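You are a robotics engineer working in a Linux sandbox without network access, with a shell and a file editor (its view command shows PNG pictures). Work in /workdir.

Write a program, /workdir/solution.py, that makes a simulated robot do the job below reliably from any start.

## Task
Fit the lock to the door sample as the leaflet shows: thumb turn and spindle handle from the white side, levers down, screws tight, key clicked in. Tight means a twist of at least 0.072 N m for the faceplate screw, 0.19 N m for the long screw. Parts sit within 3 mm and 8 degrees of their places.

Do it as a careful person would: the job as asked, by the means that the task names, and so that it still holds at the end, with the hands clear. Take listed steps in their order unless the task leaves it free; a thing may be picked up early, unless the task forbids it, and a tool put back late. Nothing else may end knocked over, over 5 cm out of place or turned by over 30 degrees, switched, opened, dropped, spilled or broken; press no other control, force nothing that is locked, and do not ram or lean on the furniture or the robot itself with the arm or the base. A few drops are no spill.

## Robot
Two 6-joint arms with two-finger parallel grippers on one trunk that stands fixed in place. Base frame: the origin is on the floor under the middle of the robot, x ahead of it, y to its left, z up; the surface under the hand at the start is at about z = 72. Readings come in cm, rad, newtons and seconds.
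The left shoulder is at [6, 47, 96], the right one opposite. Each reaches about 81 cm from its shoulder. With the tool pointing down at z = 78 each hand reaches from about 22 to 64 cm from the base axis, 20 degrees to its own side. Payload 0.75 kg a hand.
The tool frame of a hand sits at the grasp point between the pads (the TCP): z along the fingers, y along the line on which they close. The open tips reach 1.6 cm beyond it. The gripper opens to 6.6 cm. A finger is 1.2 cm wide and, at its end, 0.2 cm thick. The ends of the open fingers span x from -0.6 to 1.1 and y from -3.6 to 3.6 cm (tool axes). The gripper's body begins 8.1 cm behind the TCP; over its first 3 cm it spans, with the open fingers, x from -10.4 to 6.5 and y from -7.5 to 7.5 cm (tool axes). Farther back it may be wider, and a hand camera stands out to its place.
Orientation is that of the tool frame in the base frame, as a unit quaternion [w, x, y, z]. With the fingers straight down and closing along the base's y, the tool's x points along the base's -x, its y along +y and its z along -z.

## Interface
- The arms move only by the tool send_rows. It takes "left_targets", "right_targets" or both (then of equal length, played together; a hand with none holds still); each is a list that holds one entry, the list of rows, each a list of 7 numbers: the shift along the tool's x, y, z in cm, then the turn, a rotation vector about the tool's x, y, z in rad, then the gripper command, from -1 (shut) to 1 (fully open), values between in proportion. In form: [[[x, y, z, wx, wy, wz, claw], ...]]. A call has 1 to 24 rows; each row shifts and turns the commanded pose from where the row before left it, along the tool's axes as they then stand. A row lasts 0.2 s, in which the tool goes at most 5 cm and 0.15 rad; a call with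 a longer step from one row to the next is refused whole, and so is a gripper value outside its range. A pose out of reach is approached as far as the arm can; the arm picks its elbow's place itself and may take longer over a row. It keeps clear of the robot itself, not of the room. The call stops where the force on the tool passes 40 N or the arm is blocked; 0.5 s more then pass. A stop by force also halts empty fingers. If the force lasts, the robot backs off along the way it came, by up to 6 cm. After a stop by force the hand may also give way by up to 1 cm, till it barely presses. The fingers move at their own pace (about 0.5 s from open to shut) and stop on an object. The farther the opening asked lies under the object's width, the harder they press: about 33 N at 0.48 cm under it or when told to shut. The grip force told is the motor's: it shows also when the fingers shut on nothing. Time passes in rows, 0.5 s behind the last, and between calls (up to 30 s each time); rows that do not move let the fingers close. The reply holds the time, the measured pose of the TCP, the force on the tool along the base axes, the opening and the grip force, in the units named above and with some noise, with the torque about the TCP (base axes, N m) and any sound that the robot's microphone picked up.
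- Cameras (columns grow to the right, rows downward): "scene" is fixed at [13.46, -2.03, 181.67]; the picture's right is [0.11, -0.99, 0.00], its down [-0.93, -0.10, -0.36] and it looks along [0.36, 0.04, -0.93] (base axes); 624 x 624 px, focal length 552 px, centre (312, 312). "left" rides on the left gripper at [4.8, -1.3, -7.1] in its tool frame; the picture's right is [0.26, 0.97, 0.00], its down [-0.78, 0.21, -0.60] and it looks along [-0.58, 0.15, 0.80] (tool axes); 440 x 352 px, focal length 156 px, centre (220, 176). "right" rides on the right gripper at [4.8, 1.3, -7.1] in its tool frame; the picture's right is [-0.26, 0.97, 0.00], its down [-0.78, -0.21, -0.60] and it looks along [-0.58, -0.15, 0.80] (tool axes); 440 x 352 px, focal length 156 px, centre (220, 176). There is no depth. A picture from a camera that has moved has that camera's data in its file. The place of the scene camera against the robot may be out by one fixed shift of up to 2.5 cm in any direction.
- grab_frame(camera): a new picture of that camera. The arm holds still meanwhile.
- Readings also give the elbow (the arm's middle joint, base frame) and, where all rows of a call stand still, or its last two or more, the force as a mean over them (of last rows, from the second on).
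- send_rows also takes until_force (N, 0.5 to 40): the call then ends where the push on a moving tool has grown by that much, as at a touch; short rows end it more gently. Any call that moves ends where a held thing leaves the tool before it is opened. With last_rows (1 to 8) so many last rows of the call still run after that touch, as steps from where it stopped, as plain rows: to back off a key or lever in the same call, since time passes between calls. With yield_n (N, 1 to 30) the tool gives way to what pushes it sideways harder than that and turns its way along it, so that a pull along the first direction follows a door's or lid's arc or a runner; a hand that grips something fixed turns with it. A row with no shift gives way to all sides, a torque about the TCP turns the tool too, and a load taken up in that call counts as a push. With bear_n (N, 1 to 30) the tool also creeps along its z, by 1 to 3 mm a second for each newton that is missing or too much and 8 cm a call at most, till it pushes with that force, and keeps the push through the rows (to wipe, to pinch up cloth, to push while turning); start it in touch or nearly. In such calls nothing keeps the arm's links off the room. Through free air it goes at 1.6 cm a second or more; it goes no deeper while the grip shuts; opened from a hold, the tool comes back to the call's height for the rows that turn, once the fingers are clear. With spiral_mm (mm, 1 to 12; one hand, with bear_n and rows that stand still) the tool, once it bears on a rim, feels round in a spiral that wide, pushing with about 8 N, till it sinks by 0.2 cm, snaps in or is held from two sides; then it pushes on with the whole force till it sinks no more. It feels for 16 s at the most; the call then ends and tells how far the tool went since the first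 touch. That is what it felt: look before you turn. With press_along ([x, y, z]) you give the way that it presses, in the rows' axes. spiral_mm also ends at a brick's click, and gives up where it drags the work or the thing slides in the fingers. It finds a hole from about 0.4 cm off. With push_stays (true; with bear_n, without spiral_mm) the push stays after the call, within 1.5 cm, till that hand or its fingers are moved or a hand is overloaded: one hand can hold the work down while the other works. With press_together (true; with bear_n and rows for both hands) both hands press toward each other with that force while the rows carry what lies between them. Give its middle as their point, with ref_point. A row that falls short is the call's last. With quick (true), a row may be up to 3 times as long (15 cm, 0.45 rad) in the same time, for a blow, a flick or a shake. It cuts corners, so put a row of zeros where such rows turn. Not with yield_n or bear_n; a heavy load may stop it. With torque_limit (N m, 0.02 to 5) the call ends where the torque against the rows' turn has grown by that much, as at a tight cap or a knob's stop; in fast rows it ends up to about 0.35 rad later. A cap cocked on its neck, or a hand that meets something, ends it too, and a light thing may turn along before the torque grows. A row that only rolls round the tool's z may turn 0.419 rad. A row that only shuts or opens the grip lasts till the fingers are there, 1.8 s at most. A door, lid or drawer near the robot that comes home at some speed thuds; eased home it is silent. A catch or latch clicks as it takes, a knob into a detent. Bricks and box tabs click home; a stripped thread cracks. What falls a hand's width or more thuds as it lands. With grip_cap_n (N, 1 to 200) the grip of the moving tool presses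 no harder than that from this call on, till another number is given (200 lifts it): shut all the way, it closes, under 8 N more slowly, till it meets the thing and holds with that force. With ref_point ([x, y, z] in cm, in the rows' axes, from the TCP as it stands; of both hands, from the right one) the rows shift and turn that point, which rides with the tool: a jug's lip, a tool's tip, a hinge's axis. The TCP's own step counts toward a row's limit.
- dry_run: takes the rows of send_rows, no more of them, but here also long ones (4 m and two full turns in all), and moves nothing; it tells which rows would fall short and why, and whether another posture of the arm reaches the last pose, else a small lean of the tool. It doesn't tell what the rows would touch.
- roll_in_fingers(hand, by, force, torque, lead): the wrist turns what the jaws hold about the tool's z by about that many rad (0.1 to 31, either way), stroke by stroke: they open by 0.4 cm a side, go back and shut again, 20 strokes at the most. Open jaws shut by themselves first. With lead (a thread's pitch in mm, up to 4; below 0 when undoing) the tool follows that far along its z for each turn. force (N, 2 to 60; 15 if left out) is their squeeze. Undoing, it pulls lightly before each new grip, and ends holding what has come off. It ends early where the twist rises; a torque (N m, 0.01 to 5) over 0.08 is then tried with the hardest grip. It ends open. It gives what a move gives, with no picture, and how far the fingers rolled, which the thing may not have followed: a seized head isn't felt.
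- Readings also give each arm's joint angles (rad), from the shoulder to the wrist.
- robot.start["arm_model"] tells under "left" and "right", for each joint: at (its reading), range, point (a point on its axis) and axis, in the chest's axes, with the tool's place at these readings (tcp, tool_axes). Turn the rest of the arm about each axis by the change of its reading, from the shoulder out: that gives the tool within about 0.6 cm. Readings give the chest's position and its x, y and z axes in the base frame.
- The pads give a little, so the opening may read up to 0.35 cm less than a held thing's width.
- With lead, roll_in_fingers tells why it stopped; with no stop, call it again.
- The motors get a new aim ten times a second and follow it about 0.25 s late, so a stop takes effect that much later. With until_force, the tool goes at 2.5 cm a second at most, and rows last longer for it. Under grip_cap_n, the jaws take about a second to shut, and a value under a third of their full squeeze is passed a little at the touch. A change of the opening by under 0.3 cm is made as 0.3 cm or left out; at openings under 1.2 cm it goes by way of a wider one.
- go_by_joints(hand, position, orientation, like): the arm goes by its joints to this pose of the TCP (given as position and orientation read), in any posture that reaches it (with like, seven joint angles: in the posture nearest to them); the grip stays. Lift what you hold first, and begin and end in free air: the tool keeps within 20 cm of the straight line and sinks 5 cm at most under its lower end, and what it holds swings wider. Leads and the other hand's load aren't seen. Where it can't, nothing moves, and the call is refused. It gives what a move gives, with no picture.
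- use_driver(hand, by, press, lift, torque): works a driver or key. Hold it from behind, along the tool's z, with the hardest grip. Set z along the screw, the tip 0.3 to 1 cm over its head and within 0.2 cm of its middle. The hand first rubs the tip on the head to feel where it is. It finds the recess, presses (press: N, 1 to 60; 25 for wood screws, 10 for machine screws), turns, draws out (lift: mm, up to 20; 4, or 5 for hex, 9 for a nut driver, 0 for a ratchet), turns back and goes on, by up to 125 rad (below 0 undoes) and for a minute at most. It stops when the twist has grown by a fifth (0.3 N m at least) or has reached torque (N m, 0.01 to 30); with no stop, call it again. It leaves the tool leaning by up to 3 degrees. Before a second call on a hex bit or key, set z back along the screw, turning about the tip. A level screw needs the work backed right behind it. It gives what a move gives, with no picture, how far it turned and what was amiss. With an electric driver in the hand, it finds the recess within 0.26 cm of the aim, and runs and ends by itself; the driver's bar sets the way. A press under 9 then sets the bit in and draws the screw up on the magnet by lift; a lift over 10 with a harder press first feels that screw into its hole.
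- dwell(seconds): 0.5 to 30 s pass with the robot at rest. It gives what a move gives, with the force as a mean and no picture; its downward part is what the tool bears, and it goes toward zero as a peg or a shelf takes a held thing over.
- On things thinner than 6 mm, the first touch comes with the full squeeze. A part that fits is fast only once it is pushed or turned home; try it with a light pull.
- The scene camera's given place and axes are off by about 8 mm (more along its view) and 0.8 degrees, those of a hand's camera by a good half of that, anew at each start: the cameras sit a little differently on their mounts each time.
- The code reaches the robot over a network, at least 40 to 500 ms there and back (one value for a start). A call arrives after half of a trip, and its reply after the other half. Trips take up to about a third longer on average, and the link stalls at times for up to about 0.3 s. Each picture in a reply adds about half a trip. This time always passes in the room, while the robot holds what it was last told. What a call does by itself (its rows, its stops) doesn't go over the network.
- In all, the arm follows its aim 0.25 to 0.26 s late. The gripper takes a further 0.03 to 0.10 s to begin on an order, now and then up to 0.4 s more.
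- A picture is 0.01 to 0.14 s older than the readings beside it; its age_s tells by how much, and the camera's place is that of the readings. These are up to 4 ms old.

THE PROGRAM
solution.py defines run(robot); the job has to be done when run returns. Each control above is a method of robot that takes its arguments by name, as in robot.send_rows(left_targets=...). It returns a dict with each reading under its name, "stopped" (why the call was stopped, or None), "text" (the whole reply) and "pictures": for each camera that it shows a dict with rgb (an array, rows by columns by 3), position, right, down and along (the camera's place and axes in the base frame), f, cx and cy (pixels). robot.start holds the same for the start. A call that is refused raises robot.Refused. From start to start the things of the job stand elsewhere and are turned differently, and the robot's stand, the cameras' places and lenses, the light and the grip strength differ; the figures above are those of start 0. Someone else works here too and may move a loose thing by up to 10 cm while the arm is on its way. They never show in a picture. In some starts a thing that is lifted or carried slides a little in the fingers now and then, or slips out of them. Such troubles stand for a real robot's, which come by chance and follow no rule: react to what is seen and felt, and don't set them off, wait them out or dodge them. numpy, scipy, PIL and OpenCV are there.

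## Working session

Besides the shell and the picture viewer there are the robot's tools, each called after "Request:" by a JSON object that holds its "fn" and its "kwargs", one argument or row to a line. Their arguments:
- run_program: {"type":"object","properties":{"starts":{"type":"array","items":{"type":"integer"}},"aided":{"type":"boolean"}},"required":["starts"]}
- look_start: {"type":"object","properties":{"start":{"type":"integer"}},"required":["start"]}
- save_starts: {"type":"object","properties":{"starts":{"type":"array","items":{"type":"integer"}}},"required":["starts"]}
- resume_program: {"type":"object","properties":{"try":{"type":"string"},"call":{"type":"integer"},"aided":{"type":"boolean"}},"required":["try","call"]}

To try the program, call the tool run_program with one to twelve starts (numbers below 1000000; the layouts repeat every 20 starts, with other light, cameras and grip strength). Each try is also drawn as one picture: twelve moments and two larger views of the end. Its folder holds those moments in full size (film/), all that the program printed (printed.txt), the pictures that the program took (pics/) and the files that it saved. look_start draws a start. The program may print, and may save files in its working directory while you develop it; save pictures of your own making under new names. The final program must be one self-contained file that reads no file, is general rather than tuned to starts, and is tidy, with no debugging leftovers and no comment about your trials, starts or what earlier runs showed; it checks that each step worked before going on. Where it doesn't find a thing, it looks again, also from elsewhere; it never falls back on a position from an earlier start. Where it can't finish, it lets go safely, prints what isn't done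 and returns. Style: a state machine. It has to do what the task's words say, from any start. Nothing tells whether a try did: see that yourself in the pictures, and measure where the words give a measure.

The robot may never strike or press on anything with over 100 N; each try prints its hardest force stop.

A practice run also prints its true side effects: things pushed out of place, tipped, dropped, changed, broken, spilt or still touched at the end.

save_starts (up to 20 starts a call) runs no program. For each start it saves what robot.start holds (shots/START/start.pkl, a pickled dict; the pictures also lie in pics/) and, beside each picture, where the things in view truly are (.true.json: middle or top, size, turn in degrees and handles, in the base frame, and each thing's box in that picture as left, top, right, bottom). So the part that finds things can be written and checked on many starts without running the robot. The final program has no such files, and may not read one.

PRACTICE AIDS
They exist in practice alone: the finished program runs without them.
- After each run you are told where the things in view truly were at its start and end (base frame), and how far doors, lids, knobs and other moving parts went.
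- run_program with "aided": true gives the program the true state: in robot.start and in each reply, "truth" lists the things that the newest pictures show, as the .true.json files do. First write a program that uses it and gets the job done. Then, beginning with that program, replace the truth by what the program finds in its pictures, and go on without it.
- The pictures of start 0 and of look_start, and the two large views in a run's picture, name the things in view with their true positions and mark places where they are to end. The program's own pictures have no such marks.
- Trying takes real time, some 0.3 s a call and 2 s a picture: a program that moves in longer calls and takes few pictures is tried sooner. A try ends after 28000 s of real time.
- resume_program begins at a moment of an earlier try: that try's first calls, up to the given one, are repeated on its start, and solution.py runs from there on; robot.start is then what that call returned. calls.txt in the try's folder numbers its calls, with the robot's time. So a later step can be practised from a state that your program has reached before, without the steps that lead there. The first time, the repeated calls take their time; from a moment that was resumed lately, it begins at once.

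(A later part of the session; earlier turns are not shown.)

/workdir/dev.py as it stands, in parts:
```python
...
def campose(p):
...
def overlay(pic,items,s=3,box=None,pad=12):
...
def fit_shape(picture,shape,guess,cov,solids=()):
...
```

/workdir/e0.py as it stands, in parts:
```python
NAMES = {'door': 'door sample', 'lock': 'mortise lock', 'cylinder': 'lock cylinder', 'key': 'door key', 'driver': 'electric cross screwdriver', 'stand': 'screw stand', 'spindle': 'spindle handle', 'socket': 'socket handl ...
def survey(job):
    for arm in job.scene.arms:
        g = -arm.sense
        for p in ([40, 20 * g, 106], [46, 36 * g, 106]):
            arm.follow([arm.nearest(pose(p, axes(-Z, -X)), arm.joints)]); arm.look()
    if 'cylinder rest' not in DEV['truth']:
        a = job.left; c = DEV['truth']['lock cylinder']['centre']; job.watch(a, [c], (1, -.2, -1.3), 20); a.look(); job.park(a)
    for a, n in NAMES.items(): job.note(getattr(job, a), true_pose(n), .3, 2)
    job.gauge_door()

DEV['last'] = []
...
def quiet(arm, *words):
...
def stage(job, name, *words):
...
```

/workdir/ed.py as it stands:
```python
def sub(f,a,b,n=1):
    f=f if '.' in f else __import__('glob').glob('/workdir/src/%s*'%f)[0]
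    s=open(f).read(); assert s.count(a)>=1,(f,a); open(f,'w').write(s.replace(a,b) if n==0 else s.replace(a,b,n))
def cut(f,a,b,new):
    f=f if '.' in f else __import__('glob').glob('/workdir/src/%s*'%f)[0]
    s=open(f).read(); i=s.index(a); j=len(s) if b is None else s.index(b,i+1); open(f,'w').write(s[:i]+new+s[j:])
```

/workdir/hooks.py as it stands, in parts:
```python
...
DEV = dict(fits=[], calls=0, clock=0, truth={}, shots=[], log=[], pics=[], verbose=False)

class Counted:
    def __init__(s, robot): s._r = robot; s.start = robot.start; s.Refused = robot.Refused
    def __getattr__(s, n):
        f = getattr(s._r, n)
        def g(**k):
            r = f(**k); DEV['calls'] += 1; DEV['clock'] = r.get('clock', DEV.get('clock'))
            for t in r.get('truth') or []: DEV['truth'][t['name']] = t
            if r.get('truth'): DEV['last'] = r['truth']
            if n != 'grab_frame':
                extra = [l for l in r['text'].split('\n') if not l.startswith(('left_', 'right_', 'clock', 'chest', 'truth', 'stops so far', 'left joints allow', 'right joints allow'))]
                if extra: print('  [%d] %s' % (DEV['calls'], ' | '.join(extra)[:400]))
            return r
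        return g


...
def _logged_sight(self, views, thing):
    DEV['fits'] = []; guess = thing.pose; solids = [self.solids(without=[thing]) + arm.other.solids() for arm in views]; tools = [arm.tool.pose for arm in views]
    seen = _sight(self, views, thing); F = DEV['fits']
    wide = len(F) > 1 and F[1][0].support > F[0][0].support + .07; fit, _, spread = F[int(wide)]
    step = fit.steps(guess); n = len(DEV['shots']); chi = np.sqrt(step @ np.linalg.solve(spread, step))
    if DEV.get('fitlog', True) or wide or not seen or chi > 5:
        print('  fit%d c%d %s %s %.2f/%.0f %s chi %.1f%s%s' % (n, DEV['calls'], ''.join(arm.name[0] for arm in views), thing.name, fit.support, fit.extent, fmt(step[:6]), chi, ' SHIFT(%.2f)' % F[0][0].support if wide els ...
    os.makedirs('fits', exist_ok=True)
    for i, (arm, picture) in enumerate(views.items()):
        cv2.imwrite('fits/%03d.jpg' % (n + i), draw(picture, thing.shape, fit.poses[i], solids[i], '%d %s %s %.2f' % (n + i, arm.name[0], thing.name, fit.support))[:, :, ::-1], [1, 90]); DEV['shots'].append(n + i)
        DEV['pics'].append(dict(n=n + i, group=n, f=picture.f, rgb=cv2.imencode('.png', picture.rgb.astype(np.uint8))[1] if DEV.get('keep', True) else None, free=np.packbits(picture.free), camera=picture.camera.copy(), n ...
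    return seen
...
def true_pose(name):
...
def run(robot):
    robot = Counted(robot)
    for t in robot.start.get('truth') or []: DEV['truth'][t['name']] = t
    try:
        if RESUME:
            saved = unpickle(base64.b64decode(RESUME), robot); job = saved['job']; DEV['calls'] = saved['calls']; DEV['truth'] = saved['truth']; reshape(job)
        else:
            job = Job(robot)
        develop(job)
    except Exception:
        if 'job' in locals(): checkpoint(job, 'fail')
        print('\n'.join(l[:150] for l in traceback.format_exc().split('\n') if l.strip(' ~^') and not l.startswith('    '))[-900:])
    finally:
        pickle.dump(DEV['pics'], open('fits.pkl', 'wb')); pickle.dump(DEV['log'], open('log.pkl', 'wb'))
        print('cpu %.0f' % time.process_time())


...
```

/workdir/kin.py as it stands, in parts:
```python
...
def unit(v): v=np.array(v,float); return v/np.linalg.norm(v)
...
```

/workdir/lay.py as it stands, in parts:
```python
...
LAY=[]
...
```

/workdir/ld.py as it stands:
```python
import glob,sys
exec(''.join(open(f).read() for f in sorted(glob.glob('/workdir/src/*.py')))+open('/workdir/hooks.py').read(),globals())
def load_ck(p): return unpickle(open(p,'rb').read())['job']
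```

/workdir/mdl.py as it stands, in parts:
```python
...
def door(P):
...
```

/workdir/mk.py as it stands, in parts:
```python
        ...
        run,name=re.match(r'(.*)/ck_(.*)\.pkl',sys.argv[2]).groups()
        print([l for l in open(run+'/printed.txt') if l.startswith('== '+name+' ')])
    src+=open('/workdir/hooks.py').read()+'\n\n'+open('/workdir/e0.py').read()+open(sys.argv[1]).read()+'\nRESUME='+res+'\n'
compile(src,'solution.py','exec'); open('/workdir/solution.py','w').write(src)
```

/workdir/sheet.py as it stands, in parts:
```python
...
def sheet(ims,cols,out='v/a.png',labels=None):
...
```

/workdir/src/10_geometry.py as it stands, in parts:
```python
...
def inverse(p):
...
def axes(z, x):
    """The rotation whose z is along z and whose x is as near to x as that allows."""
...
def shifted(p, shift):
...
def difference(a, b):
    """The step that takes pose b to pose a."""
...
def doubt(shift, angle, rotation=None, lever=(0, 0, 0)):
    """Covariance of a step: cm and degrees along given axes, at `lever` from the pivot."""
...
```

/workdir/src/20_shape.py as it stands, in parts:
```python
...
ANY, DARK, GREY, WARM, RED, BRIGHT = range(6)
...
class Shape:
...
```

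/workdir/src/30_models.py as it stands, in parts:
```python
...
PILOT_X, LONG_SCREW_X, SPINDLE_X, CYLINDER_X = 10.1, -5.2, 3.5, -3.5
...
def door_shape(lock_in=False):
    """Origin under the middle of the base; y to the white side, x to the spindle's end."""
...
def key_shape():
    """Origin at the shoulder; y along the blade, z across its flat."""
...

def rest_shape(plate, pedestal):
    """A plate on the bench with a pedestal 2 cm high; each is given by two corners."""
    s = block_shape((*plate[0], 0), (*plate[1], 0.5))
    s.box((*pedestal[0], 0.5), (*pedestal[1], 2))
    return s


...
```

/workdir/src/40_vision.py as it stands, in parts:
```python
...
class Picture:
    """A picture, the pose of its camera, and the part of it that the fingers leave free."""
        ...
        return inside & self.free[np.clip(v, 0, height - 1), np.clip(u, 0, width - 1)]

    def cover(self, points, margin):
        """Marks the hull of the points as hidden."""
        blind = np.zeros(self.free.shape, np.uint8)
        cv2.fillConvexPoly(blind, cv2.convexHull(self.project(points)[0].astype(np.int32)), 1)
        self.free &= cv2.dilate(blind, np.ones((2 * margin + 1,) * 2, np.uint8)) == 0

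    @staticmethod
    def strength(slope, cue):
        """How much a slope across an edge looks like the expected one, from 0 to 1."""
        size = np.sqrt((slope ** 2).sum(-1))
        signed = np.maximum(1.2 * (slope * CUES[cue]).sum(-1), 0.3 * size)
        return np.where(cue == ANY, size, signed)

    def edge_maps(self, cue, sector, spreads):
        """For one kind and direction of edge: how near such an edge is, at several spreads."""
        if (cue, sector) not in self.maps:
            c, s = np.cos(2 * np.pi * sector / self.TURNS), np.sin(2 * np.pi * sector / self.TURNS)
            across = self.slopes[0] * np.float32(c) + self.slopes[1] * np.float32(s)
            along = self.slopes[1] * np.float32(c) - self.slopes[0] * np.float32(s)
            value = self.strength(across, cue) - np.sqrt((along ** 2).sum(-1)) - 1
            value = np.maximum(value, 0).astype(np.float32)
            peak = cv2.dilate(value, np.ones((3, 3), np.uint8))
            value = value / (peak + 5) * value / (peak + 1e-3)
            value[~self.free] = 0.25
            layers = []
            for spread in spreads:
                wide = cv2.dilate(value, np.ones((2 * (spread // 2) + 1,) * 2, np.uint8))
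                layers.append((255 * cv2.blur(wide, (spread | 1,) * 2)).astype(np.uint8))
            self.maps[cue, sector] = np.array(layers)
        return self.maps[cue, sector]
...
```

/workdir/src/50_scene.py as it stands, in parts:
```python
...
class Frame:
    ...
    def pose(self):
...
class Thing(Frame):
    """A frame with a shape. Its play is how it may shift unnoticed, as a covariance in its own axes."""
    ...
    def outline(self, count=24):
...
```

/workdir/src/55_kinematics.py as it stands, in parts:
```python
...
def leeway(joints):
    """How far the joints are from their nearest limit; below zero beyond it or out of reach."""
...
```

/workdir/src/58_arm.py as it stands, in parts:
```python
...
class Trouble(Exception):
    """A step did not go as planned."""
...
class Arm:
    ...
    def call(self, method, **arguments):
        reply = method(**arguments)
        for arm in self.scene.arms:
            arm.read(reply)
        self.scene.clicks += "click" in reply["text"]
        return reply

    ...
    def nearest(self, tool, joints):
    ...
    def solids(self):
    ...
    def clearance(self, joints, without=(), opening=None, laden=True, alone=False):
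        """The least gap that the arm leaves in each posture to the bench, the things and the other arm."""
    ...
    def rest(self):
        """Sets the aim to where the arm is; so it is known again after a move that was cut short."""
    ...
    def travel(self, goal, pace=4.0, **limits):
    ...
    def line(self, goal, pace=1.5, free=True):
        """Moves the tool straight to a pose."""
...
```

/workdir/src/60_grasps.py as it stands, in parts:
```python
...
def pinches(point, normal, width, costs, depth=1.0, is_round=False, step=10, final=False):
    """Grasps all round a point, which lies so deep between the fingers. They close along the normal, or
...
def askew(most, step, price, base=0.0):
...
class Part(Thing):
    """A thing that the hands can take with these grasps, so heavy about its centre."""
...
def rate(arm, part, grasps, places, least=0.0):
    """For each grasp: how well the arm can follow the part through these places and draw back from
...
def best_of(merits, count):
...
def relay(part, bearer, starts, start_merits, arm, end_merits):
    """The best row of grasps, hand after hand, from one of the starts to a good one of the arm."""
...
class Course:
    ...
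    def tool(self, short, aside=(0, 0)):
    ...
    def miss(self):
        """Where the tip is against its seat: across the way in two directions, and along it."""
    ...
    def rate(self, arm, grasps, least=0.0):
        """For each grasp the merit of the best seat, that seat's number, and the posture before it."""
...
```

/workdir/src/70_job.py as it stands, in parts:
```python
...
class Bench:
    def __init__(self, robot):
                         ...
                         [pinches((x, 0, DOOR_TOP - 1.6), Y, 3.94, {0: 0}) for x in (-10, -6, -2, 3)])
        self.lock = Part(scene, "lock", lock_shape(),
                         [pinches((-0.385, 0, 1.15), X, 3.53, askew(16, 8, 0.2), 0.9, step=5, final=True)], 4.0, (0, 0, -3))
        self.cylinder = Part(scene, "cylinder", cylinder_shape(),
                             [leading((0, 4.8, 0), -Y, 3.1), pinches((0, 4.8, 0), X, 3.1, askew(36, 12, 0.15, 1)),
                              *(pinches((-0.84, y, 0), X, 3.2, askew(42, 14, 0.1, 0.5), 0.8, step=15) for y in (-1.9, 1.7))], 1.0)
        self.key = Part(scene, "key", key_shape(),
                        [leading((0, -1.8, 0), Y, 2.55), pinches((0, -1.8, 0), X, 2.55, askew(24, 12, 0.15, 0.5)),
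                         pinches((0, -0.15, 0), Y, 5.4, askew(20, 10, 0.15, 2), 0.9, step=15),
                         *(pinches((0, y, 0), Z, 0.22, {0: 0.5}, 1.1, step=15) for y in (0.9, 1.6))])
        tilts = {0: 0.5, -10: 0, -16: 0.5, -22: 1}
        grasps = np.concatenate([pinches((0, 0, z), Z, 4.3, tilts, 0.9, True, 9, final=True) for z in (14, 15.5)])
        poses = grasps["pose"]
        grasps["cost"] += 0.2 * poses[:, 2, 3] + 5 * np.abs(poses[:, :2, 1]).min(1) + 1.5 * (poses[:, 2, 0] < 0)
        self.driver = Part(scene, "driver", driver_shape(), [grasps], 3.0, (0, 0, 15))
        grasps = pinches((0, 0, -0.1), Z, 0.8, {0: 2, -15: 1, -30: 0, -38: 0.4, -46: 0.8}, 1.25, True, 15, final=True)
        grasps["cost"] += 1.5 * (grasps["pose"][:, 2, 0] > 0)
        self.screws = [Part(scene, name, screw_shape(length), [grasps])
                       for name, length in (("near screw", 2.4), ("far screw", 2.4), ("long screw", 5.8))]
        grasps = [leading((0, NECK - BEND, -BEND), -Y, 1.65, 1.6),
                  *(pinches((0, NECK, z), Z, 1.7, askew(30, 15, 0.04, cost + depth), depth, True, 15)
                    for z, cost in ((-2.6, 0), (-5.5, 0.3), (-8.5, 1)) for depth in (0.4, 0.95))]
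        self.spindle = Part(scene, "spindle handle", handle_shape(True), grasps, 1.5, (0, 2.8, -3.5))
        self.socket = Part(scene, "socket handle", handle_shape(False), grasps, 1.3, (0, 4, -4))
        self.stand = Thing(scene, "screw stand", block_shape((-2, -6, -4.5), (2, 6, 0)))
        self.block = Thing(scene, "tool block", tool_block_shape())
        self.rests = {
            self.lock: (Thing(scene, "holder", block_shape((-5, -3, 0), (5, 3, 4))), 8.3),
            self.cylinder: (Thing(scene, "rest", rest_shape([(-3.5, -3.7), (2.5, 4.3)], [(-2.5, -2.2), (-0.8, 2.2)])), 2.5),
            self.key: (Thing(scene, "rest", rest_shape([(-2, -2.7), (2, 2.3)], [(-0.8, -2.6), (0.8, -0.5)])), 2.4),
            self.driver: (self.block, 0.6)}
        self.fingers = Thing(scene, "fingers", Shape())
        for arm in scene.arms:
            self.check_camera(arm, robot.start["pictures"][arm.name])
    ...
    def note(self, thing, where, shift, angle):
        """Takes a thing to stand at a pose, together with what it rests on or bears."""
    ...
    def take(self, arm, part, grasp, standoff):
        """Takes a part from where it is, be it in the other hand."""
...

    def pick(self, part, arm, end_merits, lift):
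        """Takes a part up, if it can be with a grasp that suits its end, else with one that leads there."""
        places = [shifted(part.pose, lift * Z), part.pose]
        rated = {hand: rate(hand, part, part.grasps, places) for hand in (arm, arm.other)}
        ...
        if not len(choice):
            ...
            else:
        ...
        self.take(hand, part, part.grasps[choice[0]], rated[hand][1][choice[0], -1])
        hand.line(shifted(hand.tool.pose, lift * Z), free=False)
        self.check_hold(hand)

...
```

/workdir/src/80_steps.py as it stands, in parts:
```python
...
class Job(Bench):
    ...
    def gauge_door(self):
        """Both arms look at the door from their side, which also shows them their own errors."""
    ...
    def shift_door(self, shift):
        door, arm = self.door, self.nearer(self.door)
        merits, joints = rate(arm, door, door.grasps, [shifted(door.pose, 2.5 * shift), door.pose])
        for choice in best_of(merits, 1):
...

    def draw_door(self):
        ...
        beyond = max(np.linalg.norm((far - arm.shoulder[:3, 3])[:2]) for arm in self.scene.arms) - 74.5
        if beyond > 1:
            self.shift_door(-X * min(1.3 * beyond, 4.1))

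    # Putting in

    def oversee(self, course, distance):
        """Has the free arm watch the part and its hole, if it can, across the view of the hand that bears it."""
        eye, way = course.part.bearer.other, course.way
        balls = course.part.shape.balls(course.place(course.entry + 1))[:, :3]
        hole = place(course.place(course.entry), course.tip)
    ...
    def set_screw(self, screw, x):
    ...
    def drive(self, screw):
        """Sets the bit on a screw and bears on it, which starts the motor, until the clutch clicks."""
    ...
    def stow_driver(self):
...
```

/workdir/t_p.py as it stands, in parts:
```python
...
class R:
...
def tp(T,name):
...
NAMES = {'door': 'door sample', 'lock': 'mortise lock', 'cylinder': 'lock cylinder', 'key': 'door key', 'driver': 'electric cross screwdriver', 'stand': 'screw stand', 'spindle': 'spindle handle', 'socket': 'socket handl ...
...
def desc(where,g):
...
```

```bash
cd /workdir && cat > t_q.py <<'EOF'
from t_p import *
n=5; b=Bench(R(n)); T=LAY[n]
for a,nm in NAMES.items(): b.note(getattr(b,a),tp(T,nm),.3,2)
b.door.local=shifted(b.door.local,-4*X); b.socket.known=False
k0=b.key
G=[pinches((0,-1.8,0),X,2.55,askew(60,10,0.05),step=5),pinches((0,-0.15,0),Y,5.4,askew(40,8,0.05),0.9,step=5),pinches((0,1.6,0),Z,0.22,askew(30,10,.05),1.1,step=10),pinches((0,1.3,0),X,0.88,askew(60,10,0.05),1.2,step=5)]
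for g in G:
    p=Part(b.scene,'k',key_shape(),[g]); p.local=k0.pose; k0.known=False
    r,j=rate(b.right,p,p.grasps,[shifted(p.pose,3*Z),p.pose],least=-0.3)
    for k in best_of(r,6):
        print(desc(p.pose,p.grasps[k]['pose']),p.grasps[k]['width'],p.grasps[k]['cost'].round(1),r[k].round(1),b.right.clearance(j[k],[p],p.grasps[k]['opening'],laden=False,alone=True).round(2),leeway(j[k]).round(2))
    print()
EOF
python3 t_q.py
```

```text
  -3/50u 2.55 2.0 -0.3 [ 0.15 -0.12  0.04] [0.13 0.06 0.19]
  -9/50u 2.55 2.0 -0.7 [ 0.69 -0.13  0.97] [0.09 0.03 0.15]

  -3/50d 5.4 0.0 1.4 [ 0.29 -0.06  0.27] [0.08 0.02 0.15]


  21/57d 0.88 1.5 0.4 [1.76 0.06 0.52] [0.09 0.03 0.17]
   3/50d 0.88 2.0 -0.6 [ 2.61 -0.12  2.19] [0.09 0.03 0.16]
  -3/40u 0.88 2.5 -1.2 [ 2.12 -0.12  1.81] [0.09 0.02 0.15]
```

```bash
cd /workdir && cat > t_q.py <<'EOF'
from t_p import *
def build(P):
    s=Shape(); s.STEP=.6
    a,b=np.array([P['x0'],0,P['z0']]),np.array([P['x1'],0,P['z1']]); w=P['w']*Y
    s.outline([a-w,a+w,b+w,b-w],unit(np.cross(b-a,Y)),BRIGHT); return s
P=dict(x0=-9.6,z0=.3,x1=5,z1=26.4,w=21)
obs=[];ims=[]
for n in (0,15,11,3,13,6):
    st=R(n).start['pictures']['scene']; pic=Picture(st,campose(st))
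    if 'leaflet' not in LAY[n]: continue
    T=tp(LAY[n],'leaflet'); D=tp(LAY[n],'door sample')
    f=fit_shape(pic,door_shape(),D,doubt(1.5,.8)); pic.camera=D@inverse(f.pose)@pic.camera
    g=fit_shape(pic,build(P),T,doubt([1.5,.5,.5],[.3,3,.5])); print(n,f.support,g.support,difference(g.pose,T))
    ims.append(overlay(pic,[(build(P),g.pose)],420,pad=30))
sheet(ims,3)
EOF
python3 t_q.py
```

```text
0 0.7716911886388278 0.8376484696464627 [-0.403 -0.088  0.766 -0.     0.025 -0.007]
11 0.6463533544164977 0.8601009850437483 [-0.897  0.809  1.178 -0.004  0.027 -0.007]
3 0.5521684719997246 0.8176099565485042 [-0.472 -0.458  1.043 -0.003  0.02  -0.01 ]
6 0.6654498966363576 0.7112142117652984 [-0.251 -0.47   0.206 -0.007  0.016 -0.005]
```

View /workdir/v/a.png

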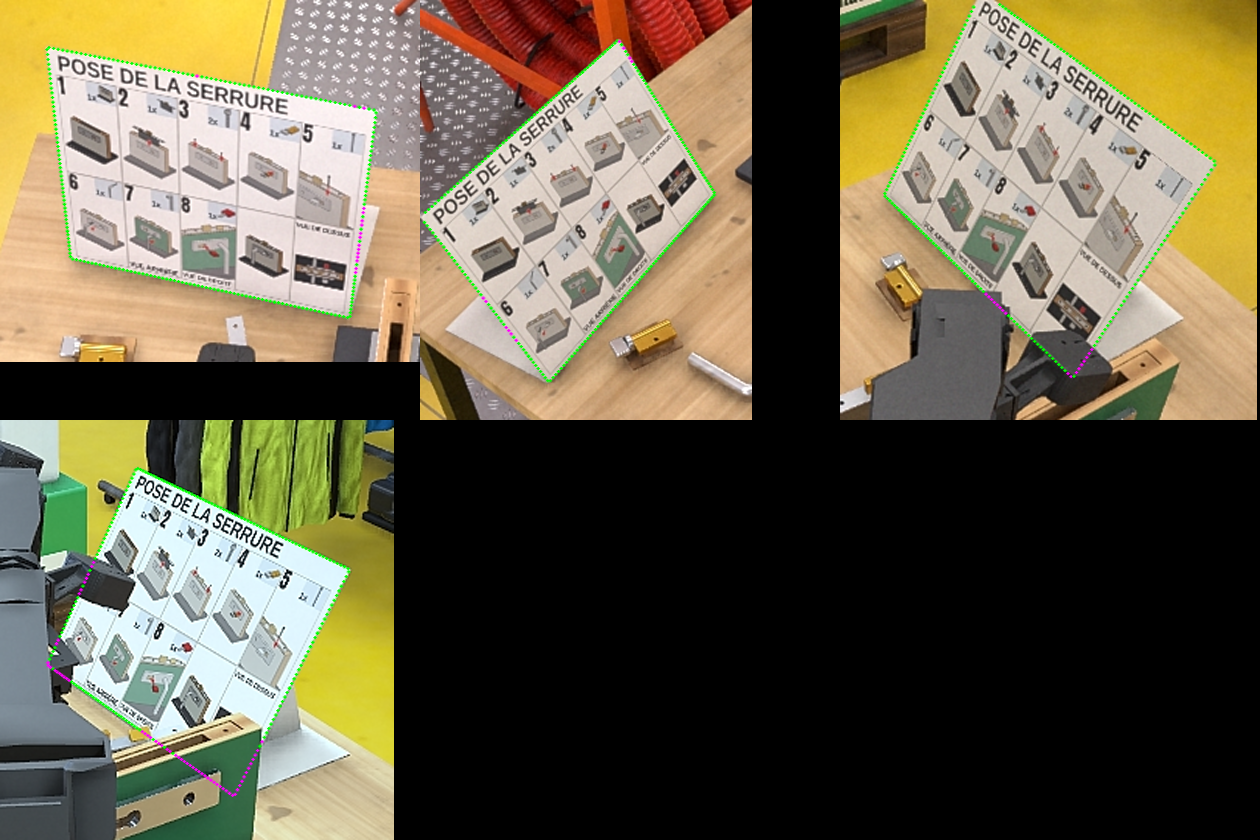

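```bash
cd /workdir && python3 - <<'EOF'
from ed import *
sub('30','''def rest_shape(''','''def leaflet_shape():
    """Origin under the middle of its foot; the board leans back along x."""
    s = Shape()
    s.STEP, low, high = 0.8, np.array([-9.65, 0, 0.2]), np.array([5.3, 0, 26.5])
    face = unit(np.cross(high - low, Y))
    s.outline([low - 21 * Y, low + 21 * Y, high + 21 * Y, high - 21 * Y], face, BRIGHT)
    s.solids.append((pose((low + high) / 2 - face, axes(face, Y)), np.array([21, 15.1, 1]), False))
    return s


def rest_shape(''')
sub('58','''self.scene.clicks += "click" in reply["text"]''','''self.scene.clicks += "click" in reply["text"] or "snap" in reply["text"]''')
sub('70','''        self.block = Thing(''','''        self.leaflet = Thing(scene, "leaflet", leaflet_shape())
        self.block = Thing(''')
sub('70',"pinches((0, -0.15, 0), Y, 5.4, askew(20, 10, 0.15, 2), 0.9, step=15),","pinches((0, -0.15, 0), Y, 5.4, askew(20, 10, 0.15, 2), 0.9),")
cut('70','''        places = [shifted(part.pose, lift * Z), part.pose]''','''        hand.line(shifted(hand.tool.pose, lift''','''        self.take(*self.first_grasp(part, arm, end_merits, lift))
        hand = part.bearer
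''')
sub('70','''    def pick(self, part, arm, end_merits, lift):
        """Takes a part up, if it can be with a grasp that suits its end, else with one that leads there."""
''','''    @staticmethod
    def first_grasp(part, arm, end_merits, lift):
        """How to take a part up: if it can be with a grasp that suits its end, else with one that leads there."""
        places = [shifted(part.pose, lift * Z), part.pose]
        for least in (0, -0.4):
            rated = {hand: rate(hand, part, part.grasps, places, least) for hand in (arm, arm.other)}
            for choice in best_of(rated[arm][0] + end_merits, 1):
                return arm, part, part.grasps[choice], rated[arm][1][choice, -1]
            for hand in (arm.other, arm):
                row = relay(part, hand, part.grasps, rated[hand][0], arm, end_merits)
                if row is not None:
                    return hand, part, row[0], rated[hand][1][part.grasps == row[0]][0, -1]
        raise Trouble(f"the hands find no way to take the {part.name}")

    def pick(self, part, arm, end_merits, lift):
''')
cut('80','''        if beyond > 1:''','''    # Putting in''','''        if beyond > 1:
            self.shift_door(-X * np.clip(1.3 * beyond - 3.4, min(1.3 * beyond, 4.1), 10))

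    def return_door(self):
        away = (self.door_place - self.door.pose[:3, 3]) * [1, 1, 0]
        if np.linalg.norm(away) > 4.6:
            self.shift_door(away - unit(away))

''')
sub('80',"shifted(door.pose, 2.5 * shift)","shifted(door.pose, shift + 6 * unit(shift))")
sub('e0.py',"'socket': 'socket handle'}","'socket': 'socket handle', 'leaflet': 'leaflet'}")
cut('e0.py',"    for arm in job.scene.arms:\n        g","    if 'cylinder rest'","""    for arm in job.scene.arms:
        for x, y, lean in ((45, 16, 0.5), (60, 28, 0.45), (46, 38, 0.35)):
            arm.travel(arm.nearest(pose((x, -y * arm.sense, 104), axes((lean, 0, -1), -X)), arm.joints))
            r = job.robot.grab_frame(camera=arm.name)
            DEV['log'].append(dict(arm=arm.name, reply={k: v for k, v in r.items() if k != 'text'}, joints=arm.joints, opening=arm.opening))
    DEV['log'].append(dict(start=job.robot.start, truth=dict(DEV['truth'])))
""")
sub('e0.py',"    for a, n in NAMES.items(): job.note(getattr(job, a), true_pose(n), .3, 2)\n    job.gauge_door()","    for a, n in NAMES.items():\n        if n in DEV['truth']: job.note(getattr(job, a), true_pose(n), .3, 2)\n    job.gauge_door(); job.door_place = job.door.pose[:3, 3]")
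sub('hooks.py',"DEV.get('fitlog', True)","DEV.get('fitlog', False)")
# all prints go to a file; only brief() reaches the reply
sub('hooks.py',"class Counted:","""_print = print
def print(*a):
    with open('full.txt', 'a') as f: _print(*a, file=f)
def brief(*a): print(*a); _print(*a)


class Counted:""")
sub('hooks.py',"        print('\\n'.join(l[:150] for l in traceback.format_exc().split('\\n') if l.strip(' ~^') and not l.startswith('    '))[-900:])","        print(traceback.format_exc()); brief('FAIL', ' > '.join(f.name for f in traceback.extract_tb(__import__('sys').exc_info()[2]) if len(f.name) > 3)[-200:], traceback.format_exc().split('\\n')[-2])")
sub('mk.py',"/printed.txt","/full.txt")
sub('ld.py',"def load_ck","print=_print\ndef load_ck")
EOF
cat > e1.py <<'EOF'
def squeeze(job):
    arm = job.right; c = DEV['course']
    for n in (12, 18, 25):
        r = arm.call(job.robot.send_rows, left_targets=[[[0] * 6 + [-1]] * 12], right_targets=[[[0] * 6 + [-1]] * 12], bear_n=n, press_together=True)
        brief('squeeze', n, c.miss(), [t[0] for t in quiet(arm, 'handle', 'door s')], r['stopped'])
    job.left.rest(); job.right.rest()
def develop(job):
    s = job.screws
    unb = Bench.unbrace
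    def ub(self, arm):
        if DEV['course'].part is job.socket: squeeze(job)
        unb(self, arm)
    Bench.unbrace = ub
    steps = [('surveyed', lambda: survey(job)), ('drawn', job.draw_door), ('lock', job.fit_lock), ('screw0', lambda: job.set_screw(s[0], -PILOT_X)), ('screws', lambda: job.set_screw(s[1], PILOT_X)),
             ('driven', lambda: (job.drive(s[0]), job.drive(s[1]), job.stow_driver())), ('cylinder', job.fit_cylinder), ('long', lambda: job.set_screw(s[2], LONG_SCREW_X)),
             ('tight', lambda: (job.drive(s[2]), job.stow_driver())), ('spindle', job.fit_spindle), ('socket', job.fit_socket), ('key', job.fit_key), ('end', job.return_door)]
    for name, step in steps[getattr(job, 'at', 0):]:
        step(); job.at = getattr(job, 'at', 0) + 1; stage(job, name, 'door s')
EOF
python3 mk.py e1.py
```

```text
(no output)
```

Request:
{"fn": "run_program", "kwargs": {
  "starts": [40,41,42,43,45,56],
  "aided": true
}}

```text
start 40: the program ran to its end; ended at 332 s after 156 calls; force stops 0; side effects: wj lock tools power is still touched; picture: runs/070_start40/film.png
truly, at the start (base frame, cm): mortise lock middle [51.9, 18.2, 77.5], turned -72.0 degrees; lock cylinder middle [58.0, 41.4, 74.5], turned -154.0 degrees; spindle handle middle [43.4, 37.2, 72.9], turned 12.0 degrees; socket handle middle [35.9, -19.5, 72.9], turned 26.0 degrees; door key middle [68.4, -18.6, 74.4], turned -98.0 degrees; door sample middle [52.0, 0.0, 81.2], turned -90.0 degrees; lock holder middle [51.9, 18.2, 74.0], turned -72.0 degrees; screw stand middle [49.0, -37.5, 74.2], turned -57.0 degrees
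truly, at the end (base frame, cm): mortise lock middle [52.0, 0.0, 87.7], turned -90.0 degrees; lock cylinder middle [58.0, 41.4, 74.5], turned -154.0 degrees; spindle handle middle [43.4, 37.2, 72.9], turned 12.0 degrees; socket handle middle [35.9, -19.5, 72.9], turned 26.0 degrees; door key middle [68.4, -18.6, 74.4], turned -98.0 degrees; faceplate screw middle [41.9, 0.0, 90.2], turned -7.0 degrees; faceplate screw middle [62.1, 0.0, 90.2], turned 37.0 degrees; electric cross screwdriver middle [42.3, 0.0, 107.5], turned -30.0 degrees; way bar (green end pushed in: it drives in; red: o middle [41.9, -0.4, 102.4], slid to 0.5 (shut -0.5, open 0.5); electric cross screwdriver shaft middle [42.0, 0.0, 97.1], turned to -20.0 degrees (shut 0.0, open 360.0); door sample middle [52.0, 0.0, 81.2], turned -90.0 degrees; lock holder middle [51.8, 18.3, 74.0], turned -72.0 degrees; key rest middle [68.3, -18.7, 73.0], turned -98.0 degrees
truly, parts that move: way bar (green end pushed in: it drives in; red: o slides from -5 (shut) to 5 (open) mm: 5 at the start, 5 to 5 on the way, 5 at the end; electric cross screwdriver shaft turns from 0 (shut) to 360 (open) degrees: -0 at the start, -20 to -0 on the way, -20 at the end
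FAIL develop > <lambda> > drive > creep > glance > check_hold <run_path>.Trouble: the driver has slipped

start 41: the program ran to its end; ended at 334 s after 169 calls; force stops 0; side effects: none; picture: runs/070_start41/film.png
truly, at the start (base frame, cm): mortise lock middle [51.2, 12.8, 77.5], turned -69.0 degrees; lock cylinder middle [49.5, 31.5, 74.5], turned -153.0 degrees; spindle handle middle [37.1, 30.6, 72.9], turned -2.0 degrees; socket handle middle [35.1, -19.9, 72.9], turned 4.0 degrees; door key middle [50.5, -25.0, 74.4], turned -93.0 degrees; faceplate screw middle [47.1, -31.7, 76.8], turned -81.0 degrees; faceplate screw middle [47.7, -35.7, 76.8], turned -81.0 degrees; long screw middle [48.3, -39.7, 75.4], turned -81.0 degrees; lock holder middle [51.2, 12.8, 74.0], turned -69.0 degrees; door sample middle [52.0, -5.0, 81.2], turned -90.0 degrees; cylinder rest middle [50.0, 30.6, 73.0], turned -86.0 degrees; electric cross screwdriver middle [59.7, -37.1, 87.9], turned -76.0 degrees; key rest middle [50.5, -25.2, 73.0], turned -93.0 degrees; screw stand middle [47.7, -35.7, 74.2], turned -81.0 degrees; way bar (green end pushed in: it drives in; red: o middle [59.2, -37.2, 82.8], slid to 0.5 (shut -0.5, open 0.5)
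truly, at the end (base frame, cm): mortise lock middle [49.8, -5.0, 87.7], turned -90.0 degrees; lock cylinder middle [49.5, 31.5, 74.5], turned -153.0 degrees; spindle handle middle [37.1, 30.6, 72.9], turned -2.0 degrees; socket handle middle [35.1, -19.9, 72.9], turned 4.0 degrees; faceplate screw middle [59.8, -4.9, 90.2], turned -110.0 degrees; long screw middle [48.3, -39.6, 75.4], turned -81.0 degrees; electric cross screwdriver middle [59.7, -37.1, 87.9], turned -76.0 degrees; way bar (green end pushed in: it drives in; red: o middle [59.2, -37.2, 82.8], slid to 0.5 (shut -0.5, open 0.5); electric cross screwdriver shaft middle [59.7, -37.0, 77.5], turned to -0.0 degrees (shut 0.0, open 360.0); tool block middle [59.8, -37.0, 75.5], turned -76.0 degrees; screw stand middle [47.7, -35.7, 74.2], turned -81.0 degrees; tape measure middle [87.0, -32.0, 75.3], turned -70.0 degrees; door sample middle [49.7, -4.9, 81.2], turned -90.0 degrees; pencil middle [85.0, -51.0, 72.4], turned -80.0 degrees
truly, parts that move: way bar (green end pushed in: it drives in; red: o slides from -5 (shut) to 5 (open) mm: 5 at the start, 5 to 5 on the way, 5 at the end; electric cross screwdriver shaft turns from 0 (shut) to 360 (open) degrees: -0 at the start, -0 to -0 on the way, -0 at the end
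FAIL develop > <lambda> > drive > fetch > pick > take > clasp <run_path>.Trouble: the driver is not where it was

start 42: the program ran to its end; ended at 380 s after 186 calls; force stops 0; side effects: none; picture: runs/070_start42/film.png
truly, at the start (base frame, cm): mortise lock middle [48.0, 20.5, 77.5], turned -108.0 degrees; lock cylinder middle [66.7, 45.1, 74.5], turned -172.0 degrees; spindle handle middle [46.3, 42.5, 72.9], turned 5.0 degrees; socket handle middle [40.4, -14.0, 72.9], turned -10.0 degrees; door key middle [64.3, -18.7, 74.4], turned -83.0 degrees; faceplate screw middle [41.8, -29.1, 76.8], turned -82.0 degrees; faceplate screw middle [42.4, -33.1, 76.8], turned -82.0 degrees; long screw middle [43.0, -37.0, 75.4], turned -82.0 degrees; lock holder middle [48.0, 20.5, 74.0], turned -108.0 degrees; door sample middle [57.0, 5.0, 81.2], turned -90.0 degrees; electric cross screwdriver middle [57.9, -33.7, 87.9], turned -68.0 degrees; screw stand middle [42.4, -33.1, 74.2], turned -82.0 degrees; way bar (green end pushed in: it drives in; red: o middle [57.5, -33.9, 82.8], slid to 0.5 (shut -0.5, open 0.5); electric cross screwdriver shaft middle [58.0, -33.7, 77.5], turned to -0.0 degrees (shut 0.0, open 360.0); key rest middle [64.3, -18.9, 73.0], turned -83.0 degrees; tool block middle [58.0, -33.6, 75.5], turned -68.0 degrees
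truly, at the end (base frame, cm): mortise lock middle [52.9, 4.6, 87.7], turned -91.0 degrees; lock cylinder middle [66.7, 45.1, 74.5], turned -172.0 degrees; spindle handle middle [46.3, 42.5, 72.9], turned 5.0 degrees; socket handle middle [40.4, -14.0, 72.9], turned -10.0 degrees; door key middle [64.3, -18.7, 74.4], turned -83.0 degrees; faceplate screw middle [42.8, 4.9, 90.2], turned -91.0 degrees; faceplate screw middle [63.0, 4.5, 90.2], turned -123.0 degrees; electric cross screwdriver middle [57.9, -33.7, 87.9], turned -68.0 degrees; way bar (green end pushed in: it drives in; red: o middle [57.5, -33.9, 82.8], slid to 0.5 (shut -0.5, open 0.5); electric cross screwdriver shaft middle [58.0, -33.7, 77.5], turned to -0.0 degrees (shut 0.0, open 360.0); tool block middle [58.0, -33.6, 75.5], turned -68.0 degrees; screw stand middle [42.4, -33.1, 74.2], turned -82.0 degrees; key rest middle [64.3, -18.9, 73.0], turned -83.0 degrees; pencil middle [90.0, -41.0, 72.4], turned -80.0 degrees; door sample middle [52.9, 4.7, 81.2], turned -91.0 degrees; tape measure middle [92.0, -22.0, 75.3], turned -70.0 degrees
truly, parts that move: way bar (green end pushed in: it drives in; red: o slides from -5 (shut) to 5 (open) mm: 5 at the start, 5 to 5 on the way, 5 at the end; electric cross screwdriver shaft turns from 0 (shut) to 360 (open) degrees: -0 at the start, -0 to -0 on the way, -0 at the end
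FAIL develop > <lambda> > drive > fetch > pick > take > clasp <run_path>.Trouble: the driver is not where it was

start 43: the program ran to its end; ended at 438 s after 213 calls; force stops 0; side effects: wj lock tools power is still touched; picture: runs/070_start43/film.png
truly, at the start (base frame, cm): mortise lock middle [48.0, 19.2, 77.5], turned -95.0 degrees; lock cylinder middle [62.9, 37.3, 74.5], turned -163.0 degrees; spindle handle middle [48.1, 39.8, 72.9], turned 34.0 degrees; socket handle middle [43.3, -14.2, 72.9], turned -6.0 degrees; door key middle [59.9, -18.6, 74.4], turned -107.0 degrees; faceplate screw middle [44.6, -30.6, 76.8], turned -93.0 degrees; faceplate screw middle [44.4, -34.6, 76.8], turned -93.0 degrees; long screw middle [44.3, -38.6, 75.4], turned -93.0 degrees; lock holder middle [48.0, 19.2, 74.0], turned -95.0 degrees; door sample middle [57.0, 0.0, 81.2], turned -90.0 degrees; screw stand middle [44.4, -34.6, 74.2], turned -93.0 degrees; key rest middle [59.9, -18.7, 73.0], turned -107.0 degrees; electric cross screwdriver middle [58.6, -39.6, 87.9], turned -96.0 degrees; way bar (green end pushed in: it drives in; red: o middle [58.2, -39.5, 82.8], slid to 0.5 (shut -0.5, open 0.5); tool block middle [58.7, -39.6, 75.5], turned -96.0 degrees
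truly, at the end (base frame, cm): mortise lock middle [53.7, 0.0, 87.7], turned -90.0 degrees; lock cylinder middle [62.9, 37.3, 74.5], turned -163.0 degrees; spindle handle middle [48.1, 39.8, 72.9], turned 34.0 degrees; socket handle middle [43.3, -14.2, 72.9], turned -6.0 degrees; door key middle [59.9, -18.6, 74.4], turned -107.0 degrees; faceplate screw middle [43.7, 0.0, 89.7], turned -100.0 degrees; long screw middle [44.3, -38.6, 75.4], turned -93.0 degrees; electric cross screwdriver middle [43.5, -0.1, 110.6], turned -67.0 degrees; way bar (green end pushed in: it drives in; red: o middle [43.3, -0.4, 105.5], slid to 0.5 (shut -0.5, open 0.5); electric cross screwdriver shaft middle [43.9, -0.3, 100.2], turned to -2288.0 degrees (shut 0.0, open 360.0); door sample middle [53.8, 0.0, 81.2], turned -90.0 degrees; lock holder middle [48.0, 19.1, 74.0], turned -95.0 degrees; key rest middle [59.9, -18.7, 73.0], turned -107.0 degrees
truly, parts that move: way bar (green end pushed in: it drives in; red: o slides from -5 (shut) to 5 (open) mm: 5 at the start, 5 to 5 on the way, 5 at the end; electric cross screwdriver shaft turns from 0 (shut) to 360 (open) degrees: -0 at the start, -2288 to -0 on the way, -2288 at the end
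FAIL develop > <lambda> > drive > fetch > travel > route <run_path>.Trouble: the right arm finds no free way

start 45: the program ran to its end; ended at 294 s after 132 calls; force stops 0; side effects: none; picture: runs/070_start45/film.png
truly, at the start (base frame, cm): mortise lock middle [54.8, 26.2, 77.5], turned -106.0 degrees; lock cylinder middle [55.3, 42.5, 74.5], turned -175.0 degrees; spindle handle middle [39.7, 40.7, 72.9], turned -7.0 degrees; socket handle middle [52.7, -14.6, 72.9], turned 21.0 degrees; door key middle [67.0, -17.1, 74.4], turned -93.0 degrees; faceplate screw middle [43.7, -31.9, 76.8], turned -104.0 degrees; long screw middle [42.7, -35.8, 75.4], turned -104.0 degrees; door sample middle [57.0, 5.0, 81.2], turned -90.0 degrees; electric cross screwdriver middle [57.4, -27.1, 87.9], turned -79.0 degrees; lock holder middle [54.8, 26.2, 74.0], turned -106.0 degrees; way bar (green end pushed in: it drives in; red: o middle [57.0, -27.2, 82.8], slid to 0.5 (shut -0.5, open 0.5); screw stand middle [43.7, -31.9, 74.2], turned -104.0 degrees; tool block middle [57.6, -27.1, 75.5], turned -79.0 degrees; cylinder rest middle [55.4, 41.4, 73.0], turned -108.0 degrees; key rest middle [67.0, -17.3, 73.0], turned -93.0 degrees
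truly, at the end (base frame, cm): mortise lock middle [53.1, 5.3, 87.7], turned -89.0 degrees; lock cylinder middle [55.3, 42.5, 74.5], turned -175.0 degrees; spindle handle middle [39.7, 40.7, 72.9], turned -7.0 degrees; door key middle [67.0, -17.1, 74.4], turned -93.0 degrees; faceplate screw middle [43.1, 4.2, 90.8], turned 2.0 degrees; faceplate screw middle [43.7, -31.9, 76.8], turned -104.0 degrees; long screw middle [42.7, -35.8, 75.4], turned -104.0 degrees; door sample middle [53.0, 5.3, 81.2], turned -88.0 degrees; lock holder middle [54.7, 26.2, 74.0], turned -106.0 degrees; electric cross screwdriver middle [57.4, -27.1, 87.9], turned -79.0 degrees; way bar (green end pushed in: it drives in; red: o middle [57.0, -27.2, 82.8], slid to 0.5 (shut -0.5, open 0.5); tool block middle [57.6, -27.1, 75.5], turned -79.0 degrees; key rest middle [67.0, -17.3, 73.0], turned -93.0 degrees; screw stand middle [43.7, -31.9, 74.2], turned -104.0 degrees; cylinder rest middle [55.4, 41.4, 73.0], turned -108.0 degrees
truly, parts that move: way bar (green end pushed in: it drives in; red: o slides from -5 (shut) to 5 (open) mm: 5 at the start, 5 to 5 on the way, 5 at the end; electric cross screwdriver shaft turns from 0 (shut) to 360 (open) degrees: -0 at the start, -0 to -0 on the way, -0 at the end
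FAIL develop > <lambda> > set_screw <run_path>.Trouble: the near screw does not stand in its hole

start 56: the program ran to its end; ended at 272 s after 144 calls; force stops 0; side effects: none; picture: runs/070_start56/film.png
truly, at the start (base frame, cm): mortise lock middle [53.9, 23.6, 77.5], turned -98.0 degrees; lock cylinder middle [70.4, 36.3, 74.5], turned -141.0 degrees; spindle handle middle [52.6, 41.7, 72.9], turned 29.0 degrees; socket handle middle [50.1, -8.9, 72.9], turned 9.0 degrees; door key middle [60.5, -19.6, 74.4], turned -74.0 degrees; screw stand middle [46.5, -26.3, 74.2], turned -54.0 degrees; electric cross screwdriver middle [61.8, -34.7, 87.9], turned -59.0 degrees; key rest middle [60.6, -19.7, 73.0], turned -74.0 degrees; door sample middle [62.0, 5.0, 81.2], turned -90.0 degrees; way bar (green end pushed in: it drives in; red: o middle [61.4, -34.9, 82.8], slid to 0.5 (shut -0.5, open 0.5); tool block middle [61.9, -34.6, 75.5], turned -59.0 degrees
truly, at the end (base frame, cm): mortise lock middle [53.5, 5.3, 87.7], turned -89.0 degrees; lock cylinder middle [70.4, 36.3, 74.5], turned -141.0 degrees; spindle handle middle [52.6, 41.7, 72.9], turned 29.0 degrees; socket handle middle [50.1, -8.9, 72.9], turned 9.0 degrees; door key middle [60.5, -19.6, 74.4], turned -74.0 degrees; faceplate screw middle [42.8, 5.2, 91.1], turned 7.0 degrees; faceplate screw middle [46.5, -26.3, 76.8], turned -54.0 degrees; long screw middle [48.8, -29.5, 75.4], turned -54.0 degrees; screw stand middle [46.5, -26.3, 74.2], turned -54.0 degrees; way bar (green end pushed in: it drives in; red: o middle [61.4, -34.9, 82.8], slid to 0.5 (shut -0.5, open 0.5); electric cross screwdriver shaft middle [61.8, -34.6, 77.5], turned to -0.0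 degrees (shut 0.0, open 360.0); electric cross screwdriver middle [61.8, -34.7, 87.9], turned -59.0 degrees; key rest middle [60.6, -19.7, 73.0], turned -74.0 degrees; tool block middle [61.9, -34.6, 75.5], turned -59.0 degrees; door sample middle [53.5, 5.3, 81.2], turned -89.0 degrees; lock holder middle [53.9, 23.5, 74.0], turned -98.0 degrees
truly, parts that move: way bar (green end pushed in: it drives in; red: o slides from -5 (shut) to 5 (open) mm: 5 at the start, 5 to 5 on the way, 5 at the end; electric cross screwdriver shaft turns from 0 (shut) to 360 (open) degrees: -0 at the start, -0 to -0 on the way, -0 at the end
FAIL develop > <lambda> > set_screw > fetch > pick > first_grasp <run_path>.Trouble: the hands find no way to take the far screw
```

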